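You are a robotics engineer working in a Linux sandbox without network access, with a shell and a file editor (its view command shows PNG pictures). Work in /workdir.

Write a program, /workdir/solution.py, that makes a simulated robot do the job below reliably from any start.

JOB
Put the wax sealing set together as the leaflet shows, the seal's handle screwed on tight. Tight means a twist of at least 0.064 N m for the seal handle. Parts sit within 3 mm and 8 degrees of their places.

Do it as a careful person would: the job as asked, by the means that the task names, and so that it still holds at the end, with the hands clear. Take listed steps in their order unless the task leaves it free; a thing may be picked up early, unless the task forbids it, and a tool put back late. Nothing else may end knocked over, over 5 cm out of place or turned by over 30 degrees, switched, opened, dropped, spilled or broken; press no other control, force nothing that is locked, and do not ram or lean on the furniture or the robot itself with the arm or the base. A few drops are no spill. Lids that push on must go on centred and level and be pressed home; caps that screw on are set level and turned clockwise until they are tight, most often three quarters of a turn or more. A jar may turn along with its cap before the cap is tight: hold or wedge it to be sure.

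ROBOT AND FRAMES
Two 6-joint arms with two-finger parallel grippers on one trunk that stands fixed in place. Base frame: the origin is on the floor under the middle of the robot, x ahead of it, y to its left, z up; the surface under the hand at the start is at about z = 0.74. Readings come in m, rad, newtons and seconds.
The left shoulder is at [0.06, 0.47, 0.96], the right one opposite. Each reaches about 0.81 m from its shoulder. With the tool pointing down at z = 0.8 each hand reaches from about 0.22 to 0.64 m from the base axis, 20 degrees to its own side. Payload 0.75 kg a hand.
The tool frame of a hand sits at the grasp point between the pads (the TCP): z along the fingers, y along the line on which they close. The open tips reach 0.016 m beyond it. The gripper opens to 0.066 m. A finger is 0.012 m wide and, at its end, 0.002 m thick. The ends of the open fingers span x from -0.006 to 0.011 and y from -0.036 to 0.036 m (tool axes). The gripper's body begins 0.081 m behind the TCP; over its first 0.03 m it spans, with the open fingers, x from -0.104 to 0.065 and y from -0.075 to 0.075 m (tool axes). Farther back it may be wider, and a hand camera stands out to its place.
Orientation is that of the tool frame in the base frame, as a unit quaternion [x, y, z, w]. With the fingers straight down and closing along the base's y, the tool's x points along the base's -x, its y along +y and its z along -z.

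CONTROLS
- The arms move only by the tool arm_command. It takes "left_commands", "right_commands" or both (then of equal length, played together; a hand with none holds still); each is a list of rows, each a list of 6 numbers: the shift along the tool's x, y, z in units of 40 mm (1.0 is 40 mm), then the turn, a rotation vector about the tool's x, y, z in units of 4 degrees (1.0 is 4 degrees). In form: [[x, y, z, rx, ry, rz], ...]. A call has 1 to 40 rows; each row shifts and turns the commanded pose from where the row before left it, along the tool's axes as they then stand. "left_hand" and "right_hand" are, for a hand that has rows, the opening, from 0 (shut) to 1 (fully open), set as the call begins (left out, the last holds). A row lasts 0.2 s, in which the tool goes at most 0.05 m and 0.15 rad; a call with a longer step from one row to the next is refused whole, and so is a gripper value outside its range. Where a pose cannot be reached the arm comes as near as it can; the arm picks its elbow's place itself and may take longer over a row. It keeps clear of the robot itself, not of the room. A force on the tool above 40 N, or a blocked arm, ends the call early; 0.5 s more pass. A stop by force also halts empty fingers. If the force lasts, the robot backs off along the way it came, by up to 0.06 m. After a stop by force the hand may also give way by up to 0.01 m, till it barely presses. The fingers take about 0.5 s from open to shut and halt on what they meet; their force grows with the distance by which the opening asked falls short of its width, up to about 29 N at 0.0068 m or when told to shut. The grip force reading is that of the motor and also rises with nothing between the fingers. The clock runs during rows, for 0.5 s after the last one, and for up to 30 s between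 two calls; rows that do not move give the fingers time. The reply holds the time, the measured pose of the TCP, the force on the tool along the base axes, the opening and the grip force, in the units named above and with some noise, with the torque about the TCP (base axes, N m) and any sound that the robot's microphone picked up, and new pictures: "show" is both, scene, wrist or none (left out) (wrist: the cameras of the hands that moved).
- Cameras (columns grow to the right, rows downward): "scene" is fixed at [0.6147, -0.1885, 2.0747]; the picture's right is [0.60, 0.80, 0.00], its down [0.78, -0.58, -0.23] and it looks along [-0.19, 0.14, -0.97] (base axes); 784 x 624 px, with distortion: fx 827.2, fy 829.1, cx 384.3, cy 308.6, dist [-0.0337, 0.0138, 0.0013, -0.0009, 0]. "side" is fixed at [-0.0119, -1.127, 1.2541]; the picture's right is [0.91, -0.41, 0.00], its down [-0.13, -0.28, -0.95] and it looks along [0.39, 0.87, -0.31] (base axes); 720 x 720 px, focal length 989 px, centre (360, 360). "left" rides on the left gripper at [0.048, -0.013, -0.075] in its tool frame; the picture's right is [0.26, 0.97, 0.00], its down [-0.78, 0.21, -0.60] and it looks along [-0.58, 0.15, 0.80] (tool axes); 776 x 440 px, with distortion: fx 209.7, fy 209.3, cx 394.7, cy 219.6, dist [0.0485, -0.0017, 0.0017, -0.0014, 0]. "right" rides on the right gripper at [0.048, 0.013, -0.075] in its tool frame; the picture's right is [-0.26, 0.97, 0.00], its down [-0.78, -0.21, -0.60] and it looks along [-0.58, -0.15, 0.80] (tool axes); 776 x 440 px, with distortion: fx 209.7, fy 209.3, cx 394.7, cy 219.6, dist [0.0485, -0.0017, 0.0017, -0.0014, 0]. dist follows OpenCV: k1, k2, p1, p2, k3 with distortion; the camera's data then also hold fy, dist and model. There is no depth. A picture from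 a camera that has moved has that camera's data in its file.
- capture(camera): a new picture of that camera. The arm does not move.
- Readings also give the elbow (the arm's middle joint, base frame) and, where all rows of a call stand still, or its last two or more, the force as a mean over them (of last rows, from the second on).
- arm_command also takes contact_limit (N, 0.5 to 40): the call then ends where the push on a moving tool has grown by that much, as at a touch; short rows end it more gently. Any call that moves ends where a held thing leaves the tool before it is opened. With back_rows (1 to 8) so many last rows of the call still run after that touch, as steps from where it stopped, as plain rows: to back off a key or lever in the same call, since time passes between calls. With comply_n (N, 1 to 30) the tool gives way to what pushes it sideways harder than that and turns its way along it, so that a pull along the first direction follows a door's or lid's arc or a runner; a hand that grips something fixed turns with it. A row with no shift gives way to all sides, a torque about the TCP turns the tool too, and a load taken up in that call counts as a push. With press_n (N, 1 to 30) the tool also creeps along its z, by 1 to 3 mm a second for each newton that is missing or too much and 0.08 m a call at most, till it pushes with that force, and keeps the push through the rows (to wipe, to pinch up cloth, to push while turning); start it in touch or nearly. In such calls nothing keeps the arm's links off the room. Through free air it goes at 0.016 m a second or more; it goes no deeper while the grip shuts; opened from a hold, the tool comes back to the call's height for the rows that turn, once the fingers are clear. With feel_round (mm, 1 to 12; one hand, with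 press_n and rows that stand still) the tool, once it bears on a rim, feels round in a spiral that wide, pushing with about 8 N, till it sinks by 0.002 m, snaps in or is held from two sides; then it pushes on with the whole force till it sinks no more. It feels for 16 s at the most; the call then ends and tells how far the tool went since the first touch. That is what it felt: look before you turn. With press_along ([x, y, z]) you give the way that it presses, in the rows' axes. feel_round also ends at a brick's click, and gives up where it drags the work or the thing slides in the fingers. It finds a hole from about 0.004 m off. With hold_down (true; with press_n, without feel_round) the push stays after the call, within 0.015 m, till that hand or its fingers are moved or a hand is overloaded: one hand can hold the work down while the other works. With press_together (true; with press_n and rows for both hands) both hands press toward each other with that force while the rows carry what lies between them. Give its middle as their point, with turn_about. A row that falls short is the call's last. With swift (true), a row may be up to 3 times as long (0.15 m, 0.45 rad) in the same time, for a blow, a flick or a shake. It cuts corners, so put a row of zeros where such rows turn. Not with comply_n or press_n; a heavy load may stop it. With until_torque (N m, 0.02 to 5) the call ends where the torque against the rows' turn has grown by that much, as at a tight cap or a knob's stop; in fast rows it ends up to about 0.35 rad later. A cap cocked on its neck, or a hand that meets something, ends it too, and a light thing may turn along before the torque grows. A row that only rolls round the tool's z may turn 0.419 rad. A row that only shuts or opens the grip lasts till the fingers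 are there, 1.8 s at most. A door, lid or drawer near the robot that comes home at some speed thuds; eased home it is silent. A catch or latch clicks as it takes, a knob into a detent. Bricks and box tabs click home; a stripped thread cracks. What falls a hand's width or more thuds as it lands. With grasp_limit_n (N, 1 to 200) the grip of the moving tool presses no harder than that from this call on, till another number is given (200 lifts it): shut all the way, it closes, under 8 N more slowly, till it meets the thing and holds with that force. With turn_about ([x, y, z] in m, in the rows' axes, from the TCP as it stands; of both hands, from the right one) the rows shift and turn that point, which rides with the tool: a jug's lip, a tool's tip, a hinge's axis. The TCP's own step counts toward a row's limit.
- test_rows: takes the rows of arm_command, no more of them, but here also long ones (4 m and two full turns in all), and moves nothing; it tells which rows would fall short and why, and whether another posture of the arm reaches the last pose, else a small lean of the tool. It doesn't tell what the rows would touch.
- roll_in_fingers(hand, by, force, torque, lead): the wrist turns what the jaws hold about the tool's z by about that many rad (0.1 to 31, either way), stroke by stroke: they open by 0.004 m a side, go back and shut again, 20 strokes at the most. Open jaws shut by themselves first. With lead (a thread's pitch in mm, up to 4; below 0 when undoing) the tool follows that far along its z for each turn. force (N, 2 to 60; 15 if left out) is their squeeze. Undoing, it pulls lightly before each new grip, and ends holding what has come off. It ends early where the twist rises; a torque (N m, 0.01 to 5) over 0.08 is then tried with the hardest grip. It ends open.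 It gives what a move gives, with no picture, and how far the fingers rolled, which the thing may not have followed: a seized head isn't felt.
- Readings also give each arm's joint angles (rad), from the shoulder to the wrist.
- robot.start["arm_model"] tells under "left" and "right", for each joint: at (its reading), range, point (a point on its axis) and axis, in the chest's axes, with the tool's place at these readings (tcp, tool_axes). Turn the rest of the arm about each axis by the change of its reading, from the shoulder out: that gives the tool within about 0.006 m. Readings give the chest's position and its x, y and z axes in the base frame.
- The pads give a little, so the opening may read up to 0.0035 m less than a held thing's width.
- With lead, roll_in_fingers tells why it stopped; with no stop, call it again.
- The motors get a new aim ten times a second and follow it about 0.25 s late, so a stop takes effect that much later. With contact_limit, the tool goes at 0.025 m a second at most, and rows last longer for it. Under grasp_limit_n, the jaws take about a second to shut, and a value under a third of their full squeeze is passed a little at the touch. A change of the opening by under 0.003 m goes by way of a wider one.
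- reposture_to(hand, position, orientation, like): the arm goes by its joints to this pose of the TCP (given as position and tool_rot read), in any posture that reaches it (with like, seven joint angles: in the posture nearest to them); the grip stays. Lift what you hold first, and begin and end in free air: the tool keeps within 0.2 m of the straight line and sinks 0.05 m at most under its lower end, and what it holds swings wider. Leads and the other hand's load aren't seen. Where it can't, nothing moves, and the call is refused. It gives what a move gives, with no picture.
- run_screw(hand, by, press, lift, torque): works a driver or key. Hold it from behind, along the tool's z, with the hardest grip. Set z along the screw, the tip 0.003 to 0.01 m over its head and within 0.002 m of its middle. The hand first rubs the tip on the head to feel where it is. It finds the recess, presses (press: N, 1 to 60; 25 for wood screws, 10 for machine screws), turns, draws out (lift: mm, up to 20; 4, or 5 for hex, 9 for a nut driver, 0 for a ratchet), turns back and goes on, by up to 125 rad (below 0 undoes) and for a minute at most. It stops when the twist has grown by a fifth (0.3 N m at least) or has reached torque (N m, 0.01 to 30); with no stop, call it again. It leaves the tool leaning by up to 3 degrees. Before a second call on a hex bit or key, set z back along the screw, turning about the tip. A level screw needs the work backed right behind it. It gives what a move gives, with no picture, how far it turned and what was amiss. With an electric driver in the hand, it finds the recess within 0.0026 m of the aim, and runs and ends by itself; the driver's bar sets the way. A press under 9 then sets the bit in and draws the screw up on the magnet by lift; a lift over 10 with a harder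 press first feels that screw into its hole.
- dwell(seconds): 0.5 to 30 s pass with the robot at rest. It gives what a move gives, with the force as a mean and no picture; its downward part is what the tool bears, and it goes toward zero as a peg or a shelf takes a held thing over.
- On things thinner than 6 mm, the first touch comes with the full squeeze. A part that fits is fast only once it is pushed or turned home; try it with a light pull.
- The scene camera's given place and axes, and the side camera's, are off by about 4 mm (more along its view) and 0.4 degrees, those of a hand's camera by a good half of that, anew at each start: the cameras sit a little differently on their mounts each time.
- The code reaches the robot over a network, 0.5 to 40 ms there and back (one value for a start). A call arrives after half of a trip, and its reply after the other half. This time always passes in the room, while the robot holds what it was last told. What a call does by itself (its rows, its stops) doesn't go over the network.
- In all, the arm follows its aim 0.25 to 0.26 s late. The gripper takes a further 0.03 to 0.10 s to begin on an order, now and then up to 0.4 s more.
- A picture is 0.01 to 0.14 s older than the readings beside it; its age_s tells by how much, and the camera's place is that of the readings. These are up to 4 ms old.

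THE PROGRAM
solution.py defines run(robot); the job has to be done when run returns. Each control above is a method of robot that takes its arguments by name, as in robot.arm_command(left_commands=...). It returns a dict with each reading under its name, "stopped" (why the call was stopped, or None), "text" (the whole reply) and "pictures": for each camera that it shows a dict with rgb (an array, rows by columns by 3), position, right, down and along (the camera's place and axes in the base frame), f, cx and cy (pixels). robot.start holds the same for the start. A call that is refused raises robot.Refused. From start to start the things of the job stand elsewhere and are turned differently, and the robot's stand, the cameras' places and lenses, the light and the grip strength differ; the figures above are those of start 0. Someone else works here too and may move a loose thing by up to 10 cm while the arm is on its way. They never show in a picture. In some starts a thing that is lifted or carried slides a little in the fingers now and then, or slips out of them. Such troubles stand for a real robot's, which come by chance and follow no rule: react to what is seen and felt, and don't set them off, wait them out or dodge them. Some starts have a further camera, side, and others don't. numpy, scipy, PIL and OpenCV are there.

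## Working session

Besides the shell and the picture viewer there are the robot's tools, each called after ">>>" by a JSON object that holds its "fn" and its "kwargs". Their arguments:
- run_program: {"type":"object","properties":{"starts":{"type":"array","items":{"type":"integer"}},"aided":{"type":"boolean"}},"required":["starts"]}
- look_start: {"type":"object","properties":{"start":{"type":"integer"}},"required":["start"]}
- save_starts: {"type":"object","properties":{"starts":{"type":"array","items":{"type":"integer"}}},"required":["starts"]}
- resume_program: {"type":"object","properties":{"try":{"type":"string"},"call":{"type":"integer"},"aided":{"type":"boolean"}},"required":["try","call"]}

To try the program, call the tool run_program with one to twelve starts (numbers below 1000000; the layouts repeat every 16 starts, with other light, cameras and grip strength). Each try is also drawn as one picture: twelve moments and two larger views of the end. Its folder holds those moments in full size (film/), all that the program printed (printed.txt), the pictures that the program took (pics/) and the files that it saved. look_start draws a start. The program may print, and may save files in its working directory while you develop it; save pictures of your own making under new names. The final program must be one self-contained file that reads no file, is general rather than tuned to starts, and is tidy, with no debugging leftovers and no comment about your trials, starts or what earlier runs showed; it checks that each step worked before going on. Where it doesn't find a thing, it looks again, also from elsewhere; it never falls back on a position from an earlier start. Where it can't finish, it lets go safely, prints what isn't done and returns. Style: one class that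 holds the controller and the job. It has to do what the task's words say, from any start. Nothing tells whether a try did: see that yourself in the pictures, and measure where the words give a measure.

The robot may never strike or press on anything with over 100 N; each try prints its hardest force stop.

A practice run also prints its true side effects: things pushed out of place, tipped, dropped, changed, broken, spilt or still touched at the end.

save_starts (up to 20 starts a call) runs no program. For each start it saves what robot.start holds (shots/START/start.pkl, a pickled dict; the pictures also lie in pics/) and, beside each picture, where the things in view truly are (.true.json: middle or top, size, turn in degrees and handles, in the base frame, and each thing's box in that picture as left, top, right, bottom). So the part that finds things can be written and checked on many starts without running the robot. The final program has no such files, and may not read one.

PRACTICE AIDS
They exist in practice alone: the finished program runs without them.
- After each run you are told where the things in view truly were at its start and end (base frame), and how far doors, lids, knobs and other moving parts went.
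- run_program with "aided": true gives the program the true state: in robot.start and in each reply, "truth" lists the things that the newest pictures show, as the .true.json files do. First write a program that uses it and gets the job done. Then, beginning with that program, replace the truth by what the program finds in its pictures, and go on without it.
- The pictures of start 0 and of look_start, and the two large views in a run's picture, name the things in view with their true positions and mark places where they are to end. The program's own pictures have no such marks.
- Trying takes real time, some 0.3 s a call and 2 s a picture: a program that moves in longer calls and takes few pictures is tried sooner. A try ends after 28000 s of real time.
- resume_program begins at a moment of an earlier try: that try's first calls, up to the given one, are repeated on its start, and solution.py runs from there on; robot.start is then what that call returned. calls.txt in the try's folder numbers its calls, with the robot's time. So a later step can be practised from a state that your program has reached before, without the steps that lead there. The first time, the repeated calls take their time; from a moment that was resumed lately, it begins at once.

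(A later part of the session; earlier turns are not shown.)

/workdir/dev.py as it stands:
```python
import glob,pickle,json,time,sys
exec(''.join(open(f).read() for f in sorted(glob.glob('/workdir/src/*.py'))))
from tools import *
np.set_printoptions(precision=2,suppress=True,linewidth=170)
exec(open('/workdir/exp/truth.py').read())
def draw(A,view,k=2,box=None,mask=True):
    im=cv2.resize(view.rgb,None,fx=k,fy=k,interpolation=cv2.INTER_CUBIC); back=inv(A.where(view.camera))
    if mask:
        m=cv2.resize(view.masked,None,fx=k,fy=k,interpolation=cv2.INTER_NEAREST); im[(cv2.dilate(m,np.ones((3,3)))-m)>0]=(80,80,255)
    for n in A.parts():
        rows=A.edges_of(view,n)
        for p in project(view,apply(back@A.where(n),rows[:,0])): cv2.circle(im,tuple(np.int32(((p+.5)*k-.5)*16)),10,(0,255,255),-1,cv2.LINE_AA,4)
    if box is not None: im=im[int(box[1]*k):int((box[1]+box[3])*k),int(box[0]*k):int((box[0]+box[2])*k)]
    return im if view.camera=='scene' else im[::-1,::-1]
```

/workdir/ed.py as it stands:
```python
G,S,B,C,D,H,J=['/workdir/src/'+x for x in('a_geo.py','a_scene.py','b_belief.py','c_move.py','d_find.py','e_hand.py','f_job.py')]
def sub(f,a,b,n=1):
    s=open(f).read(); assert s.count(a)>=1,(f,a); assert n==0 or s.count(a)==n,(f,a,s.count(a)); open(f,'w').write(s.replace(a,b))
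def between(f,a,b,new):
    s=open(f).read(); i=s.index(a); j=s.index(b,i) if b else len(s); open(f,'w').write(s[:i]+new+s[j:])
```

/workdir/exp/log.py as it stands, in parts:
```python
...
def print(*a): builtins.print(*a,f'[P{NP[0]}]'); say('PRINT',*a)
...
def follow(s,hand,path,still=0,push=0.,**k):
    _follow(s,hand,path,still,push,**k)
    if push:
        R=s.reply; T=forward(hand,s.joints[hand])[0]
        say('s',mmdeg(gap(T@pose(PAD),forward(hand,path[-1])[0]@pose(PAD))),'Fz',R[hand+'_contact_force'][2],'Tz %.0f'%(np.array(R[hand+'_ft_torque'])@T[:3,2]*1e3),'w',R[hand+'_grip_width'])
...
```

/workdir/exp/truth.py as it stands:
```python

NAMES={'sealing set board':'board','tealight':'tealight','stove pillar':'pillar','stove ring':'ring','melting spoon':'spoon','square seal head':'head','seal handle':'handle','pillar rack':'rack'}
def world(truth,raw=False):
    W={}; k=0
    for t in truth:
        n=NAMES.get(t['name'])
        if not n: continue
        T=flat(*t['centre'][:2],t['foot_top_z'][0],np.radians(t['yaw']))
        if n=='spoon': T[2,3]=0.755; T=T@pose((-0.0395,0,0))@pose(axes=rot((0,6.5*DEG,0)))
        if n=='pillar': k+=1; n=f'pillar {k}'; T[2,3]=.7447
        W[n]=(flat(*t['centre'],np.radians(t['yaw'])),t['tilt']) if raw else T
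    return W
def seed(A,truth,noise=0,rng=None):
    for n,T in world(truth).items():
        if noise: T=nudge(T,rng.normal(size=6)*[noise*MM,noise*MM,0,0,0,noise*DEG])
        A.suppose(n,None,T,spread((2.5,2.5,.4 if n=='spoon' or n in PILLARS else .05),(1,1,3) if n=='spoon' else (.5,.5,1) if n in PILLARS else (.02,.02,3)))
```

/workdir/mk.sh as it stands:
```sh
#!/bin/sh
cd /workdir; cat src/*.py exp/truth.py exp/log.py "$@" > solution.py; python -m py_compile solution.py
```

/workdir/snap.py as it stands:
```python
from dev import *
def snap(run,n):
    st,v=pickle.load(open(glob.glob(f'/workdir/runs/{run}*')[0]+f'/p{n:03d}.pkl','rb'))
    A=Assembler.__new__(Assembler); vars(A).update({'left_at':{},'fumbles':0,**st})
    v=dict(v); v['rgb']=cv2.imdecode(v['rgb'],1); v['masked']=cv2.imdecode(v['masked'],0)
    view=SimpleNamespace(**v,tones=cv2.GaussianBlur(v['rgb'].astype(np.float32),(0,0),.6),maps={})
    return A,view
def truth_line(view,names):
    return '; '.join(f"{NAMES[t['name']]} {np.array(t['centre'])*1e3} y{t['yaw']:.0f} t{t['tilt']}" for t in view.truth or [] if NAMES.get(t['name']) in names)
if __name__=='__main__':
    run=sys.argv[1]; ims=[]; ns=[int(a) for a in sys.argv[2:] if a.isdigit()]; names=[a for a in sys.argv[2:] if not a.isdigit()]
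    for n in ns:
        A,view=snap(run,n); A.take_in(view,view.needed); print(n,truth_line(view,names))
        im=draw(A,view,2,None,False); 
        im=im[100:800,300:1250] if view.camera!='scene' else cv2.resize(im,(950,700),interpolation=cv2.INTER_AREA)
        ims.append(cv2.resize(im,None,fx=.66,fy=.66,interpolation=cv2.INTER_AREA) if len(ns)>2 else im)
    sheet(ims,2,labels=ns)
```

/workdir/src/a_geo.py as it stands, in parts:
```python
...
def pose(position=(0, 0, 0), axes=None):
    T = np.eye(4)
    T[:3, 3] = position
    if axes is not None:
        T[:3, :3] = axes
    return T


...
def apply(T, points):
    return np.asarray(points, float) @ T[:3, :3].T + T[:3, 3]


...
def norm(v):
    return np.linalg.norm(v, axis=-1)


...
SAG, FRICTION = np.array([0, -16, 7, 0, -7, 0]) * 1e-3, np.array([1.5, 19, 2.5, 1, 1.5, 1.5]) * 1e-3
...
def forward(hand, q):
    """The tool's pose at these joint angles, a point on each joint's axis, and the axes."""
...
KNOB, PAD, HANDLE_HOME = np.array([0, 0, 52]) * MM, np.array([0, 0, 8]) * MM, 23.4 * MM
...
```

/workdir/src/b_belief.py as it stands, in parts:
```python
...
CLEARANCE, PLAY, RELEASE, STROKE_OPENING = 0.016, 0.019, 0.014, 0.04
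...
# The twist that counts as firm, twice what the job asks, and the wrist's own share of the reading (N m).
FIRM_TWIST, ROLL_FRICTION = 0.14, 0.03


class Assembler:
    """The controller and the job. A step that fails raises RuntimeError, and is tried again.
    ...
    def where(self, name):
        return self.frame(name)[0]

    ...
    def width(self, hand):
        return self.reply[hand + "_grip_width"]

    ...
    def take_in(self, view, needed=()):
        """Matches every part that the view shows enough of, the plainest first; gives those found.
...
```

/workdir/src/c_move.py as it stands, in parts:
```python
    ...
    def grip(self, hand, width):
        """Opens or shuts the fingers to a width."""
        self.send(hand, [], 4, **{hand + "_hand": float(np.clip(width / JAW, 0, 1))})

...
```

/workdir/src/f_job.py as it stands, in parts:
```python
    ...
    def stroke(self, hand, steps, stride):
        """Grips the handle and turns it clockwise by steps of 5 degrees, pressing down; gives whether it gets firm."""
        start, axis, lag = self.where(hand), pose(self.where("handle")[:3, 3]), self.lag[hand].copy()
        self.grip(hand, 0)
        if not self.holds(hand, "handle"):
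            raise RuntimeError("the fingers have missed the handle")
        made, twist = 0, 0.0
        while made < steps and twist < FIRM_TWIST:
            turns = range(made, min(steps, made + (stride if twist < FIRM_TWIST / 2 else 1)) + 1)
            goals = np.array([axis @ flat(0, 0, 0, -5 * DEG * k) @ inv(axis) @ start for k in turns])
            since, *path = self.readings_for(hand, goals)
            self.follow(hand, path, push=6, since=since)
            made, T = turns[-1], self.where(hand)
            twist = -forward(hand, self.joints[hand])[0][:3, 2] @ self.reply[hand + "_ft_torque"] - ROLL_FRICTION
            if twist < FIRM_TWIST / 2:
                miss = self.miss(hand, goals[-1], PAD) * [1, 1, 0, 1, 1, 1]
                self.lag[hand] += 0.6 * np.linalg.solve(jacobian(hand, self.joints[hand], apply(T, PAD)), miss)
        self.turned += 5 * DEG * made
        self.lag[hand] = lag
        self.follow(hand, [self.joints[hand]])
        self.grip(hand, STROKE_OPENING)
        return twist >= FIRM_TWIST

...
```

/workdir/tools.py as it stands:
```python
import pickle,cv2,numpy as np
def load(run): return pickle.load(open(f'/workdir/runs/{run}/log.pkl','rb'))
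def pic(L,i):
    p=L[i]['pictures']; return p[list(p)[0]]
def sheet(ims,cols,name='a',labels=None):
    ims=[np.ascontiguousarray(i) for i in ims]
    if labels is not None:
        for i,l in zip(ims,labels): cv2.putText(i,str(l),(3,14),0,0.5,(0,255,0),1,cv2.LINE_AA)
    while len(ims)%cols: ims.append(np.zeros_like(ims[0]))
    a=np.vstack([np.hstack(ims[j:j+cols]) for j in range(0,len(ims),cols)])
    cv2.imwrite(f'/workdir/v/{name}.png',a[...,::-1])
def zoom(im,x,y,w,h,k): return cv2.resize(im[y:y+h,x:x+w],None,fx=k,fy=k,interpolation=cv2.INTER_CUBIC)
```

```bash
cd /workdir && export OMP_NUM_THREADS=1 OPENBLAS_NUM_THREADS=1; python brief.py 030 031; ls; df -h . | tail -1
```

```text
030_109  S tea@90l25~. pil1@155l35~. pil3@224l30. pil2@279l20~. rin@335r5_T ! is now the measured one! S rin@403r5_T. rin@452r5_T. rin@499r45_T. rin@554r45_T. rin@603r45~. spo@661r30. hea@725r30. han@780l15_T. han@842r30~. screw@921r40x17:------------------FF I END 1377
030_110  S tea@88l30. pil1@150l35. pil2@204l20~. pil3@258r30~. rin@331r35. spo@391r25. hea@451r20. hea@505r25. han@557l20_T. han@619r25...~.. screw@791r35x21:--------------FF I END 1213
030_81  S tea@90l20. pil1@152l25. pil3@207l25. pil2@257l15~. rin@311r25. spo@372r10~. hea@428r15. han@488r10~. screw@541r25x29:----------FF I END 925
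030_83  S tea@89l15. pil1@153l20. pil2@205l5. pil3@253l15~. rin@314r20. spo@386r10. hea@447r15. han@505l30. screw@572r15x35:--------FF I END 952
030_84  S tea@90l30. pil1@153r35~. pil3@233r20. pil2@285l20~. rin@359r20. spo@428r10. hea@482r15. han@538r15. screw@602r25x31:-F------F-FF I END 985
030_85  S tea@87l25~. pil1@157l25. pil3@216l20. pil2@271l15~. rin@329r15. spo@389r5. hea@443r15. han@493l40~. screw@566r0x37:--------FF I END 945
030_86  S tea@95l10_T. tea@158r15. pil1@226r15. pil3@276r5. pil2@323r10. rin@370r5~. spo@426r0~. hea@486l0_T. hea@551r0. han@622r30. screw@679r0x37:-------FF I hea@1018r25~. END 1084
030_87  S tea@88l20. pil1@153l25. pil2@208l15. pil3@262l20. rin@312r30. ?pil I spo@438r15~. hea@499r20. han@561l35. screw@634r30x27:---------F-FF I END 1060
030_89  S tea@88l15.... pil2@207l20. pil3@258l15~. pil1@315l10. rin@366r40_T. rin@435r40~_T. rin@488r45~. spo@548r5_T. spo@608l11. hea@681r10 !where it should be: head! S hea@726r30_T. hea@779l10~. han@854l15. screw@902l0x37:--------FF I END 1236
030_90  S tea@90l25. pil2@157r20. pil3@226l20. pil1@293l20~. rin@351r15. spo@418r31. hea@492l10. han@559l15. screw@609l15x31:---------FF I END 949
030_91  S tea@88l30~. pil2@166r30. pil3@238l30. pil1@306r20. rin@378r15. spo@432r31. hea@494r0_T. hea@543l20. han@611l15~. screw@667l30x27:-----------F~F I END 1046
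030_92  S tea@90l20. pil1@152l25. pil2@201l15. pil3@256l20. rin@303r5_T. rin@366l35. spo@436r35. hea@512l10_T. hea@585r30. han@661l25. ?rin I screw@732l40x19:---------------FF I END 1129
031_100  S tea@90l30. pil1@161r30. pil3@233l35. pil2@312l20. rin@374r20. spo@441r10. hea@499r15. han@558r15. screw@614r15x29:----------FF I END 960
031_102  S tea@93l10_T. tea@155r10. pil1@215r15. pil3@268r5. pil2@320r10. rin@366r5. spo@424r0. hea@477l0_T. hea@541r15. han@614r30. screw@673r0x37: !ere it should be: handle! S screw@714r0x37:--------FF I END 1064
031_104  S tea@91l35. pil1@162r15. pil2@229r15. pil3@279r5. rin@343r10. spo@389r0.. hea@460r35. han@520l15_T. han@586r5. screw@656r0x37:-------FF I END 988
031_105  S tea@89l15 !e it should be: tealight! S tea@124l15. pil2@176l20. pil3@228l15. pil1@281l10. rin@329r45. spo@407r5_T. spo@469l11. hea@539r5_T. hea@608l20. han@680l20. screw@729l0x37:--------FF I END 1029
031_108  S tea@88l20. pil1@147l25. pil2@200l15. pil3@257l20. rin@314r5_T. rin@378l35. spo@444r35. hea@521l15_T. hea@598r25_T. hea@663r30. han@705l25. screw@780l40x19:----------------FF I END 1171
031_111  S tea@90l25. pil1@154r25. pil3@231r10. pil2@283l20. rin@349r15. spo@421r5. hea@485l25_T. hea@563r0. han@632r5. screw@687r0x37:----- ! seal has left its place! S han@886r10. screw@942r0x37:---- !ere it should be: handle! S ?han I han@1154r25 !ere it should be: handle! S han@1232r90 !ere it should be: handle! S ?hea I han@1378r35. ?hea I screw@1427r5x36:--- ! seal has left its place! S han@1552r10. screw@1601r0x37:-FF I END 1708
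031_121  S tea@88l15. pil2@156l20. pil3@210l15. pil1@261l10. rin@316r45. spo@392r10_T. spo@456l10. hea@527r10_T. hea@598l5. han@666l15. screw@716l0x37:--------FF I END 1028
031_125  S tea@89l25. pil1@152l35. pil3@216l30. pil2@271l20. rin@323r5_T. rin@388r0_T. rin@437r45 !here it should be: board! S rin@501. spo@548r30. hea@602r30. han@649l5_T. han@719r35. screw@789r40x17:-----------------FF I END 1211
031_126  S tea@89l30. pil1@153l35. pil2@202l20. pil3@253l30. rin@300r40.. spo@408r25. hea@462r20. han@518l20_T. han@584r20. screw@653r35x21:--------------FF I END 1059
031_95  S tea@90l25. pil1@149r25. pil3@224r10* pil3@229r10 !e it should be: pillar 3! S pil3@247r15. pil2@314l20. rin@379r15. spo@447r5. hea@509l20_T. hea@577r0. han@649r5. screw@702r0x37:--------FF I END 1039
031_96  S tea@88l15. pil1@161l20. pil3@217l20. pil2@277l10. rin@331r30. spo@400r15. hea@450r15. han@501r20. screw@551r30x23:-------------FF I END 920
031_99  S tea@89l15. pil1@150l20. pil2@201l5. pil3@249l15. rin@301r20. spo@368r10. hea@430r15. han@487l30. screw@554r10x33:--------FF I END 911
__pycache__
bias.py
brief.py
calib.py
dev.py
ed.py
exp
fr.py
kin.py
mk.sh
old
pics
runs
shares.py
shots
snap.py
solution.py
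src
start0
t1.py
t10.py
t11.py
t12.py
t13.py
t14.py
t15.py
t16.py
t17.py
t18.py
t19.py
t2.py
t20.py
t21.py
t22.py
t23.py
t24.py
t25.py
t26.py
t27.py
t28.py
t29.py
t3.py
t30.py
t31.py
t32.py
t33.py
t34.py
t35.py
t36.py
t37.py
t38.py
t39.py
t4.py
t40.py
t5.py
t6.py
t7.py
t8.py
t9.py
tools.py
v
/dev/vda        252G   12G   70G  15% /
```

```bash
cd /workdir && export OMP_NUM_THREADS=1 OPENBLAS_NUM_THREADS=1; cat > t41.py <<'E'
from snap import *
np.set_printoptions(precision=1,suppress=True,linewidth=200)
for n in (88,89,90,91,92,93):
    A,v=snap('031_start111',n)
    print(n,truth_line(v,['handle','head','board']))
    b=A.where('right')@pose(PAD); q=A.joints['right']
    A.take_in(v,v.needed)
    print('   pad before',b[:3,3]*1e3,'after',apply(A.where('right'),PAD)*1e3,'q',np.degrees(q),'off',np.degrees(A.offset['right']),'w',A.width('right'))
R=pickle.load(open('runs/031_start111/log.pkl','rb'))
for c,h,aim,q,r in R:
    if 530<=c<=560: print(c,np.degrees(aim),np.degrees(q),apply(forward(h,q)[0],PAD)*1e3,r[h+'_contact_force'],r[h+'_grip_width'])
E
python t41.py
```

```text
88 board [507. -59. 747.] y-84 t0; head [ 513. -113.  761.] y-174 t0; handle [ 513. -113.  801.] y43 t0
   pad before [ 514.1 -112.   825.8] after [ 514.  -112.2  825.7] q [ 39.4  55.4  43.7  -2.7  80.5 -92.3] off [-1.2 -0.2  0.4  2.8 -0.3  2.2] w 0.0404
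89 board [507. -59. 747.] y-84 t0; head [ 512. -114.  761.] y-174 t0; handle [ 512. -114.  800.] y-136 t0
   pad before [ 514.5 -115.3  818.6] after [ 514.8 -115.3  818.7] q [ 39.2  55.7  44.7  -2.9  79.6 -92.1] off [-1.2 -0.2  0.4  2.8 -0.3  2.2] w 0.0405
90 board [507. -59. 747.] y-84 t0; head [ 512. -113.  761.] y-175 t0; handle [ 512. -113.  800.] y45 t0
   pad before [ 512.7 -115.6  814.7] after [ 512.5 -115.4  814.8] q [ 39.3  55.7  45.3  -2.9  79.3 -92. ] off [-1.2 -0.2  0.3  2.8 -0.3  2.2] w 0.0403
91 board [507. -59. 747.] y-84 t0; head [ 513. -113.  763.] y-176 t11; handle [ 513. -120.  800.] y-136 t11
   pad before [ 514.2 -115.1  817.9] after [ 514.1 -113.3  818.3] q [ 39.2  56.   44.1  -2.9  80.2 -92.2] off [-1.2 -0.2  0.3  2.8 -0.3  2.1] w 0.0405
92 board [506. -59. 747.] y-84 t0; head [ 510. -111.  765.] y170 t3; handle [ 512. -112.  803.] y52 t3
   pad before [ 514.6 -112.9  819.8] after [ 514.6 -112.4  820.1] q [ 39.3  55.8  44.2  -2.8  79.8 -92.2] off [-1.2 -0.2  0.3  2.8 -0.3  2.1] w 0.0401
93 board [507. -59. 747.] y-84 t0; head [ 509. -108.  765.] y155 t1; handle [ 510. -109.  802.] y-128 t1
   pad before [ 513.7 -110.7  821.6] after [ 513.8 -110.7  821.7] q [ 39.5  55.8  44.   -2.6  79.9 -91.7] off [-1.2 -0.2  0.3  2.8 -0.3  2.2] w 0.0399
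530 [39.3 56.3 45.4 -3.  79.2 87.9] [39.4 56.3 44.1 -3.  79.8 87.7] [ 512.2 -111.6  815.5] [-13.8, -11.2, 2.2] 0.0223
531 [39.6 56.  44.4 -3.2 79.8 87.8] [39.4 56.7 42.9 -2.9 80.8 87.7] [ 512.9 -110.8  818. ] [-15.5, -13.8, -0.9] 0.0223
532 [39.6 56.  44.4 -3.2 79.8 87.8] [39.5 56.7 43.  -3.1 80.5 87.7] [ 513.3 -110.2  817.6] [6.4, 4.8, 2.5] 0.0403
533 [ 39.3  55.2  45.9  -3.   79.  -92.3] [ 39.4  55.9  45.   -3.   79.4 -91.9] [ 511.6 -113.   815.1] [7.7, 6.1, 1.9] 0.0403
536 [ 39.5  55.1  45.5  -2.9  79.3 -92.5] [ 39.3  55.8  45.1  -2.7  79.5 -92.4] [ 510.6 -113.3  814.7] [-10.7, -9.7, -1.1] 0.0403
537 [ 39.5  55.1  45.   -3.1  79.5 -92.2] [ 39.4  55.9  44.6  -3.   79.7 -92.3] [ 512.  -112.7  817. ] [-11.3, -9.8, -1.2] 0.0403
538 [ 39.5  55.1  45.   -3.1  79.5 -92.2] [ 39.4  55.9  44.3  -3.   80.1 -92.3] [ 512.1 -112.9  818. ] [-11.5, -7.7, 0.1] 0.0226
539 [ 39.5  55.8  45.4  -2.9  79.5 -77.2] [ 39.4  56.   44.2  -2.9  80.1 -77.6] [ 512.  -112.6  817.3] [2.4, 1.9, 5.5] 0.0226
540 [ 39.6  55.8  45.6  -2.9  79.4 -62. ] [ 39.4  56.1  44.2  -2.9  80.1 -62.5] [ 511.9 -112.4  817.2] [-3.0, -2.5, 3.9] 0.0226
541 [ 39.6  55.7  45.7  -2.9  79.4 -46.8] [ 39.4  56.1  44.1  -2.8  80.2 -47.4] [ 511.6 -112.1  817.2] [1.0, 0.3, 4.2] 0.0226
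542 [ 39.6  55.7  45.8  -2.9  79.3 -31.7] [ 39.5  55.9  44.5  -2.9  79.9 -32.1] [ 511.  -111.9  817.1] [3.0, 1.3, 4.1] 0.0226
543 [ 39.6  55.8  45.5  -2.8  79.4 -16.8] [ 39.5  56.   44.4  -2.9  79.9 -17.4] [ 510.9 -111.6  817.1] [4.0, 2.6, 5.1] 0.0226
544 [39.6 55.9 45.2 -2.8 79.6 -1.7] [39.4 56.2 44.  -2.7 80.2 -2. ] [ 511.1 -111.4  817. ] [-8.9, -7.3, 2.0] 0.0226
545 [39.6 56.  45.1 -2.8 79.5 13.2] [39.5 56.5 43.4 -2.9 80.6 12.8] [ 511.6 -111.   817.1] [-12.4, -10.8, 1.3] 0.0226
546 [39.6 55.9 45.3 -2.8 79.3 28.1] [39.4 56.4 43.6 -2.7 80.3 27.7] [ 512.  -110.8  816.7] [0.7, 0.3, 7.3] 0.0226
547 [39.5 55.9 45.3 -2.8 79.4 43.1] [39.4 56.4 43.5 -2.7 80.3 42.9] [ 512.  -110.8  816.9] [-12.8, -11.2, 0.6] 0.0226
548 [39.5 55.9 45.3 -2.8 79.3 58. ] [39.4 56.4 43.6 -2.7 80.2 57.8] [ 512.1 -110.7  816.8] [-14.9, -10.8, 1.5] 0.0226
549 [39.5 55.9 45.2 -2.8 79.3 72.9] [39.5 56.7 43.2 -2.8 80.6 72.7] [ 512.3 -110.5  816.5] [3.6, 2.8, 9.6] 0.0226
550 [39.4 55.8 45.5 -2.8 78.9 87.9] [39.4 56.4 43.6 -2.7 80.2 87.8] [ 512.3 -110.7  816.6] [-3.2, -1.8, 3.4] 0.0226
551 [39.5 55.6 44.  -2.7 79.8 87.9] [39.5 56.4 42.5 -2.5 80.9 87.9] [ 513.2 -108.7  822.1] [-10.7, -8.5, -0.6] 0.0226
552 [39.5 55.6 44.  -2.7 79.8 87.9] [39.4 56.5 42.4 -2.5 81.  87.9] [ 513.5 -108.7  822.1] [-7.0, -6.3, 1.4] 0.0405
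553 [ 39.3  55.2  45.5  -3.1  79.2 -92.3] [ 39.3  56.3  44.1  -3.1  80.2 -91.6] [ 512.9 -114.2  815.6] [-4.7, -3.7, -0.4] 0.0405
556 [ 39.4  55.1  45.6  -2.7  79.  -92.6] [ 39.2  56.4  43.4  -2.7  80.4 -92.4] [ 513.6 -112.   817.8] [6.4, 5.6, 1.5] 0.0405
557 [ 39.4  55.2  45.6  -2.6  79.3 -92.5] [ 39.3  56.3  43.9  -2.6  80.3 -92.4] [ 511.8 -112.5  816.3] [-8.0, -6.4, -1.2] 0.0405
558 [ 39.4  55.2  45.6  -2.6  79.3 -92.5] [ 39.3  56.2  44.1  -2.7  80.2 -92.3] [ 511.7 -112.4  816.2] [3.6, 2.3, 1.8] 0.0222
559 [ 39.5  55.8  46.3  -2.3  79.  -82.5] [ 39.3  56.1  44.4  -2.5  79.9 -82.9] [ 511.4 -112.2  815.8] [7.1, 5.8, 7.0] 0.0222
560 [ 39.5  55.8  46.2  -2.3  79.1 -72.2] [ 39.2  56.1  44.4  -2.2  79.9 -72.6] [ 510.9 -112.   815.4] [9.7, 7.6, 6.1] 0.0222
```

```bash
cd /workdir && export OMP_NUM_THREADS=1 OPENBLAS_NUM_THREADS=1; cat > t42.py <<'E'
from dev import *
import glob,sys
np.set_printoptions(precision=1,suppress=True,linewidth=200)
allr=[]
for d in sys.argv[1:]:
  for f in sorted(glob.glob(f'runs/{d}*/log.pkl')):
    R=pickle.load(open(f,'rb')); out=[]
    for i in range(3,len(R)):
        h=R[i][1]; w=lambda k:R[k][4][h+'_grip_width'] if R[k][1]==h else -1
        if 0.038<w(i)<0.042 and 0.02<w(i-1)<0.025 and 0.02<w(i-2)<0.025 and abs(w(i)-0.04)<0.0012:
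            p=[apply(forward(h,R[k][3])[0],PAD)*1e3 for k in (i-2,i-1,i)]
            out.append((p[1][2]-p[0][2],norm((p[1]-p[0])[:2]),p[2][2]-p[1][2],norm((p[2]-p[1])[:2])))
    out=np.array(out); allr+=list(out)
    print(f.split('/')[1],'rise',out[:,0],'side max',out[:,1].max().round(1))
allr=np.array(allr); print(len(allr)); print(np.percentile(allr,[0,5,50,90,95,99,100],axis=0))
E
python t42.py 030 031
```

```text
030_start109 rise [-0.1  0.2  0.1  0.1  0.4  0.3  0.2  0.1  0.1 -0.   0.2  0.4 -0.   0.2  0.2 -0.   0.2  0.2 -0.1 -0.   0.3] side max 2.6
030_start110 rise [-0.   0.2  0.4  0.2  0.1  0.3  0.3  0.2  0.   0.2  0.1  0.2  0.5  0.2  0.4  0.1  0.2] side max 1.2
030_start81 rise [ 0.1 -0.   0.   0.2  0.1  0.   0.3 -0.3 -0.3 -0.2  0.2  0. ] side max 1.0
030_start83 rise [-0.1  0.2  0.  -0.5  0.  -0.1 -0.   0.1  0.1  0.6] side max 2.3
030_start84 rise [ 0.3 -0.3  0.1  0.2  0.3  0.4  0.2  0.2  0.2  0.2  0.4  0.2] side max 1.3
030_start85 rise [ 0.2  0.9 -0.   0.4  1.   0.1  0.1  0.1  0.   0.1] side max 0.6
030_start86 rise [ 0.4  0.2  0.3 -0.   0.1  0.1  0.   0.2 -0.3] side max 0.6
030_start87 rise [ 0.2  0.2  0.4  0.4  0.4  0.2  0.1  0.5 -0.1  0.2  0.4  0.2  0.2  0.3] side max 0.9
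030_start89 rise [ 0.1  0.   0.2  0.2 -0.2  0.4 -0.2 -0.   0.2 -0.   0. ] side max 0.2
030_start90 rise [ 0.5  0.1  0.4  0.5  0.4 -0.1  0.4  0.3  0.3 -0.   0.2] side max 1.2
030_start91 rise [-0.2 -0.6  0.3 -0.2  0.2  0.1  0.2 -0.4 -0.2  0.  -0.2  0.1 -0. ] side max 1.8
030_start92 rise [-0.1  0.  -0.2 -0.1  0.  -0.  -0.3  0.   0.  -0.1 -0.1 -0.2  0.  -0.2 -0.1 -0.3 -0.1] side max 0.5
031_start100 rise [0.  0.4 0.1 0.2 0.1 0.4 0.1 0.1 0.2 0.2 0.1 0.2] side max 0.7
031_start102 rise [ 0.2  0.3 -0.1  0.   0.4  0.1  0.5  0.2 -0.1  0.1] side max 2.3
031_start104 rise [-0.   0.   0.2  0.2  0.   0.2  0.2 -0.   0. ] side max 0.2
031_start105 rise [ 0.2  0.1 -0.   0.1  0.1  0.2  0.3  0.1  0.1  0.1] side max 0.4
031_start108 rise [-0.1  0.3 -0.1 -0.2 -0.1 -0.1 -0.2  0.  -0.  -0.  -0.1  0.  -0.1  0.1 -0.   0.1  0.2  0. ] side max 1.0
031_start111 rise [-0.   2.5  5.5  0.1  0.2 -0.1  0.2  0.6  0.  -0.   0.2 -0.2  0.1 -0. ] side max 2.2
031_start121 rise [ 0.1  0.3  0.2  0.3 -0.   0.4  0.1  0.2  0.4  0.1] side max 0.5
031_start125 rise [ 0.2  0.2  0.1  0.1  0.2  0.1  0.   0.1  0.1  0.1  0.1  0.2 -0.1 -0.2 -0.   0.1 -0.   0.1  0.2] side max 2.0
031_start126 rise [ 0.2  0.2 -0.1  0.2  0.1  0.3  0.   0.2  0.3  0.2  0.2  0.3  0.2 -0.3  0.3  0.2] side max 1.9
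031_start95 rise [ 0.   0.1 -0.  -0.   0.2  0.1 -0.  -0.2  0.4 -0.2] side max 0.2
031_start96 rise [ 0.2  0.2  0.2  0.2 -0.2  0.2  0.1  0.3  0.3  0.5  0.3  0.2  0.2  0.1  0.3] side max 1.4
031_start99 rise [ 0.5  0.   0.2  0.1 -0.  -0.2  0.  -0.1 -0.3 -0. ] side max 0.9
310
[[-0.6  0.  -5.6  0. ]
 [-0.2  0.  -2.5  0.1]
 [ 0.1  0.3 -0.2  0.5]
 [ 0.4  0.9  0.8  1.4]
 [ 0.4  1.2  1.2  1.7]
 [ 0.9  2.2  2.8  2.1]
 [ 5.5  2.6  7.3  2.5]]
```

```bash
cd /workdir && export OMP_NUM_THREADS=1 OPENBLAS_NUM_THREADS=1; cat > t43.py <<'E'
from dev import *
import glob,sys
np.set_printoptions(precision=1,suppress=True,linewidth=200)
for d in sys.argv[1:]:
  for f in sorted(glob.glob(f'runs/{d}*/log.pkl')):
    R=pickle.load(open(f,'rb')); out=[]
    for i in range(3,len(R)):
        h=R[i][1]; w=lambda k:R[k][4][h+'_grip_width'] if R[k][1]==h else -1
        if 0.02<w(i-1)<0.025 and 0.02<w(i-2)<0.025 and abs(w(i)-0.04)<0.0012:
            p=[apply(forward(h,R[k][3])[0],PAD)*1e3 for k in (i-2,i-1,i)]
            a=[apply(forward(h,R[k][2]-SAG)[0],PAD)*1e3 for k in (i-2,i-1,i)]
            if abs(p[2][2]-p[1][2])>2.6: print(f.split('/')[1],R[i][0],'pad',p[1]-p[0],p[2]-p[1],'aim-pad',a[0]-p[0],a[1]-p[1],'F',[R[k][4][h+'_contact_force'][2] for k in (i-2,i-1,i)])
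E
python t43.py 030 031 | cut -c1-190; grep -n "self.follow(hand, \[self.joints\[hand\]\]" old/src_019/*.py old/src_02[0-3]/f_job.py
```

```text
030_start109 896 pad [0.4 0.1 0.2] [-1.8 -0.1 -4. ] aim-pad [ -9.3   5.4 -17.3] [-0.9  1.6 -1.7] F [10.5, 3.6, 1.2]
030_start110 265 pad [ 0.5  0.  -0. ] [-0.5 -1.1 -5.3] aim-pad [ -3.3  -3.9 -17.1] [ -2.   -3.9 -14.8] F [4.7, 5.3, 1.9]
030_start110 866 pad [0.2 0.4 0.4] [-0.2  0.4 -3. ] aim-pad [ -8.9  -0.7 -22.5] [-1.2 -1.7 -7.4] F [8.9, 0.8, -0.2]
030_start83 620 pad [-0.4 -0.   0.6] [1.5 1.4 5.1] aim-pad [1.9 0.  8.2] [ 5.8  4.1 18.4] F [-2.4, -6.5, -4.5]
030_start85 465 pad [ 0.1 -0.   0.9] [1.8 1.4 2.8] aim-pad [ -6.8   1.6 -15.1] [-0.4  0.6 -7. ] F [8.3, -0.2, 0.3]
030_start87 442 pad [-0.  -0.1  0.2] [-0.3 -0.2 -2.9] aim-pad [-13.5   2.9 -26.8] [ -4.1  -2.2 -13.2] F [10.8, 3.4, 1.9]
030_start90 433 pad [-0.3 -0.1  0.5] [-0.7  0.6 -4.5] aim-pad [  1.    9.1 -20.3] [-2.1  2.2 -9.5] F [8.2, -0.7, 1.1]
030_start90 449 pad [ 0.1 -0.9  0.1] [-0.5  1.8 -3. ] aim-pad [ -1.4   7.2 -20.6] [ -2.1   3.  -10.2] F [6.5, 9.0, 0.5]
031_start100 534 pad [0.  0.4 0.2] [-0.7  0.2 -4.2] aim-pad [ -6.8  -1.  -19.2] [-2.7 -1.  -9.4] F [5.7, 2.1, 2.0]
031_start100 551 pad [0.2 0.3 0.1] [-2.1 -0.4 -3.5] aim-pad [ -5.3  -2.6 -18.1] [-3.5 -1.  -8.6] F [5.0, 3.4, -0.1]
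031_start102 566 pad [ 0.1  0.1 -0.1] [-1.4 -0.1 -2.8] aim-pad [ -4.8  -6.3 -16.5] [-4.5 -0.2 -8.6] F [6.9, 7.3, 0.7]
031_start105 513 pad [-0.  -0.1  0.2] [-0.3 -0.3 -2.6] aim-pad [ -5.9   2.8 -22.9] [ -2.7   1.8 -14.9] F [9.2, 2.5, 3.5]
031_start105 531 pad [-0.1  0.   0.1] [-1.1  0.4 -3.1] aim-pad [ -4.6   2.2 -21.5] [ -2.8   1.6 -13.9] F [9.7, 6.0, 3.1]
031_start125 607 pad [0.4 0.2 0.1] [0.8 2.1 3. ] aim-pad [ -9.3   0.3 -24.9] [-2.1  0.3 -9. ] F [6.3, 3.2, 1.5]
031_start125 735 pad [ 1.   0.5 -0.1] [-0.8  0.9 -2.8] aim-pad [-10.    1.2 -26. ] [ -4.3  -0.3 -12.5] F [6.3, 6.5, 1.3]
031_start125 769 pad [ 0.1  0.1 -0. ] [-1.7 -0.1 -5.4] aim-pad [ -9.9   0.7 -27. ] [ -2.7  -0.6 -11.2] F [6.5, 3.3, 0.7]
031_start125 785 pad [0.4 0.6 0.1] [-1.6 -0.3 -5.6] aim-pad [ -9.5   0.3 -26.8] [ -3.4  -0.2 -12.5] F [7.4, 5.6, 0.3]
031_start126 726 pad [-0.2  0.1  0.3] [1.1 1.8 7.3] aim-pad [-0.9  0.4  0. ] [ 4.   2.8 15.9] F [-1.6, -5.6, -2.6]
old/src_019/e_hand.py:138:        self.follow(hand, [self.joints[hand]])
old/src_023/f_job.py:37:        self.follow(hand, [self.joints[hand]])
```

```bash
cd /workdir && export OMP_NUM_THREADS=1 OPENBLAS_NUM_THREADS=1; cat > /tmp/e.py <<'E'
import sys; sys.path.insert(0,'/workdir')
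from ed import *
sub(J,'''        """Grips the handle and turns it clockwise by steps of 5 degrees, pressing down; gives whether it gets firm."""
''','''        """Grips the handle and turns it clockwise by steps of 5 degrees; gives whether it gets firm.

        The hand bears down until the fingers are open, so that it cannot lift the head out of its shallow pocket.
        """
''')
sub(J,'''        made, twist = 0, 0.0
''','''        made, twist, push = 0, 0.0, PRESS
''')
sub(J,'''            self.follow(hand, path, push=6, since=since)
''','''            self.follow(hand, path, push=push, since=since)
            push = np.clip(push + 0.3 * (PRESS - self.reply[hand + "_contact_force"][2]), PRESS - 1, 3 * PRESS)
''')
sub(J,'''        self.follow(hand, [self.joints[hand]])
        self.grip(hand, STROKE_OPENING)
''','''        self.follow(hand, [self.joints[hand]], push=push - PRESS + 2)
        self.grip(hand, STROKE_OPENING)
''')
sub(B,'''FIRM_TWIST, ROLL_FRICTION = 0.14, 0.03
''','''FIRM_TWIST, ROLL_FRICTION = 0.14, 0.03
# How hard the hand bears down on the seal while it turns the handle (N).
PRESS = 6.0
''')
E
python /tmp/e.py; ./mk.sh; sed -n 18,48p src/f_job.py; grep -n "def follow" -A6 exp/log.py
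```

```text
        return hand, grasp, azimuths

    def stroke(self, hand, steps, stride):
        """Grips the handle and turns it clockwise by steps of 5 degrees; gives whether it gets firm.

        The hand bears down until the fingers are open, so that it cannot lift the head out of its shallow pocket.
        """
        start, axis, lag = self.where(hand), pose(self.where("handle")[:3, 3]), self.lag[hand].copy()
        self.grip(hand, 0)
        if not self.holds(hand, "handle"):
            raise RuntimeError("the fingers have missed the handle")
        made, twist, push = 0, 0.0, PRESS
        while made < steps and twist < FIRM_TWIST:
            turns = range(made, min(steps, made + (stride if twist < FIRM_TWIST / 2 else 1)) + 1)
            goals = np.array([axis @ flat(0, 0, 0, -5 * DEG * k) @ inv(axis) @ start for k in turns])
            since, *path = self.readings_for(hand, goals)
            self.follow(hand, path, push=push, since=since)
            push = np.clip(push + 0.3 * (PRESS - self.reply[hand + "_contact_force"][2]), PRESS - 1, 3 * PRESS)
            made, T = turns[-1], self.where(hand)
            twist = -forward(hand, self.joints[hand])[0][:3, 2] @ self.reply[hand + "_ft_torque"] - ROLL_FRICTION
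            if twist < FIRM_TWIST / 2:
                miss = self.miss(hand, goals[-1], PAD) * [1, 1, 0, 1, 1, 1]
                self.lag[hand] += 0.6 * np.linalg.solve(jacobian(hand, self.joints[hand], apply(T, PAD)), miss)
        self.turned += 5 * DEG * made
        self.lag[hand] = lag
        self.follow(hand, [self.joints[hand]], push=push - PRESS + 2)
        self.grip(hand, STROKE_OPENING)
        return twist >= FIRM_TWIST

    def screw(self):
        """Turns the handle down stroke by stroke, until two strokes in a row find it firm on the head."""
69:def follow(s,hand,path,still=0,push=0.,**k):
70-    _follow(s,hand,path,still,push,**k)
71-    if push:
72-        R=s.reply; T=forward(hand,s.joints[hand])[0]
73-        say('s',mmdeg(gap(T@pose(PAD),forward(hand,path[-1])[0]@pose(PAD))),'Fz',R[hand+'_contact_force'][2],'Tz %.0f'%(np.array(R[hand+'_ft_torque'])@T[:3,2]*1e3),'w',R[hand+'_grip_width'])
74-def spot(s,view,top,name):
75-    r=_spot(s,view,top,name); say('spot',name,r and (s.parent[name],brief(s.where(name)))); return r
```

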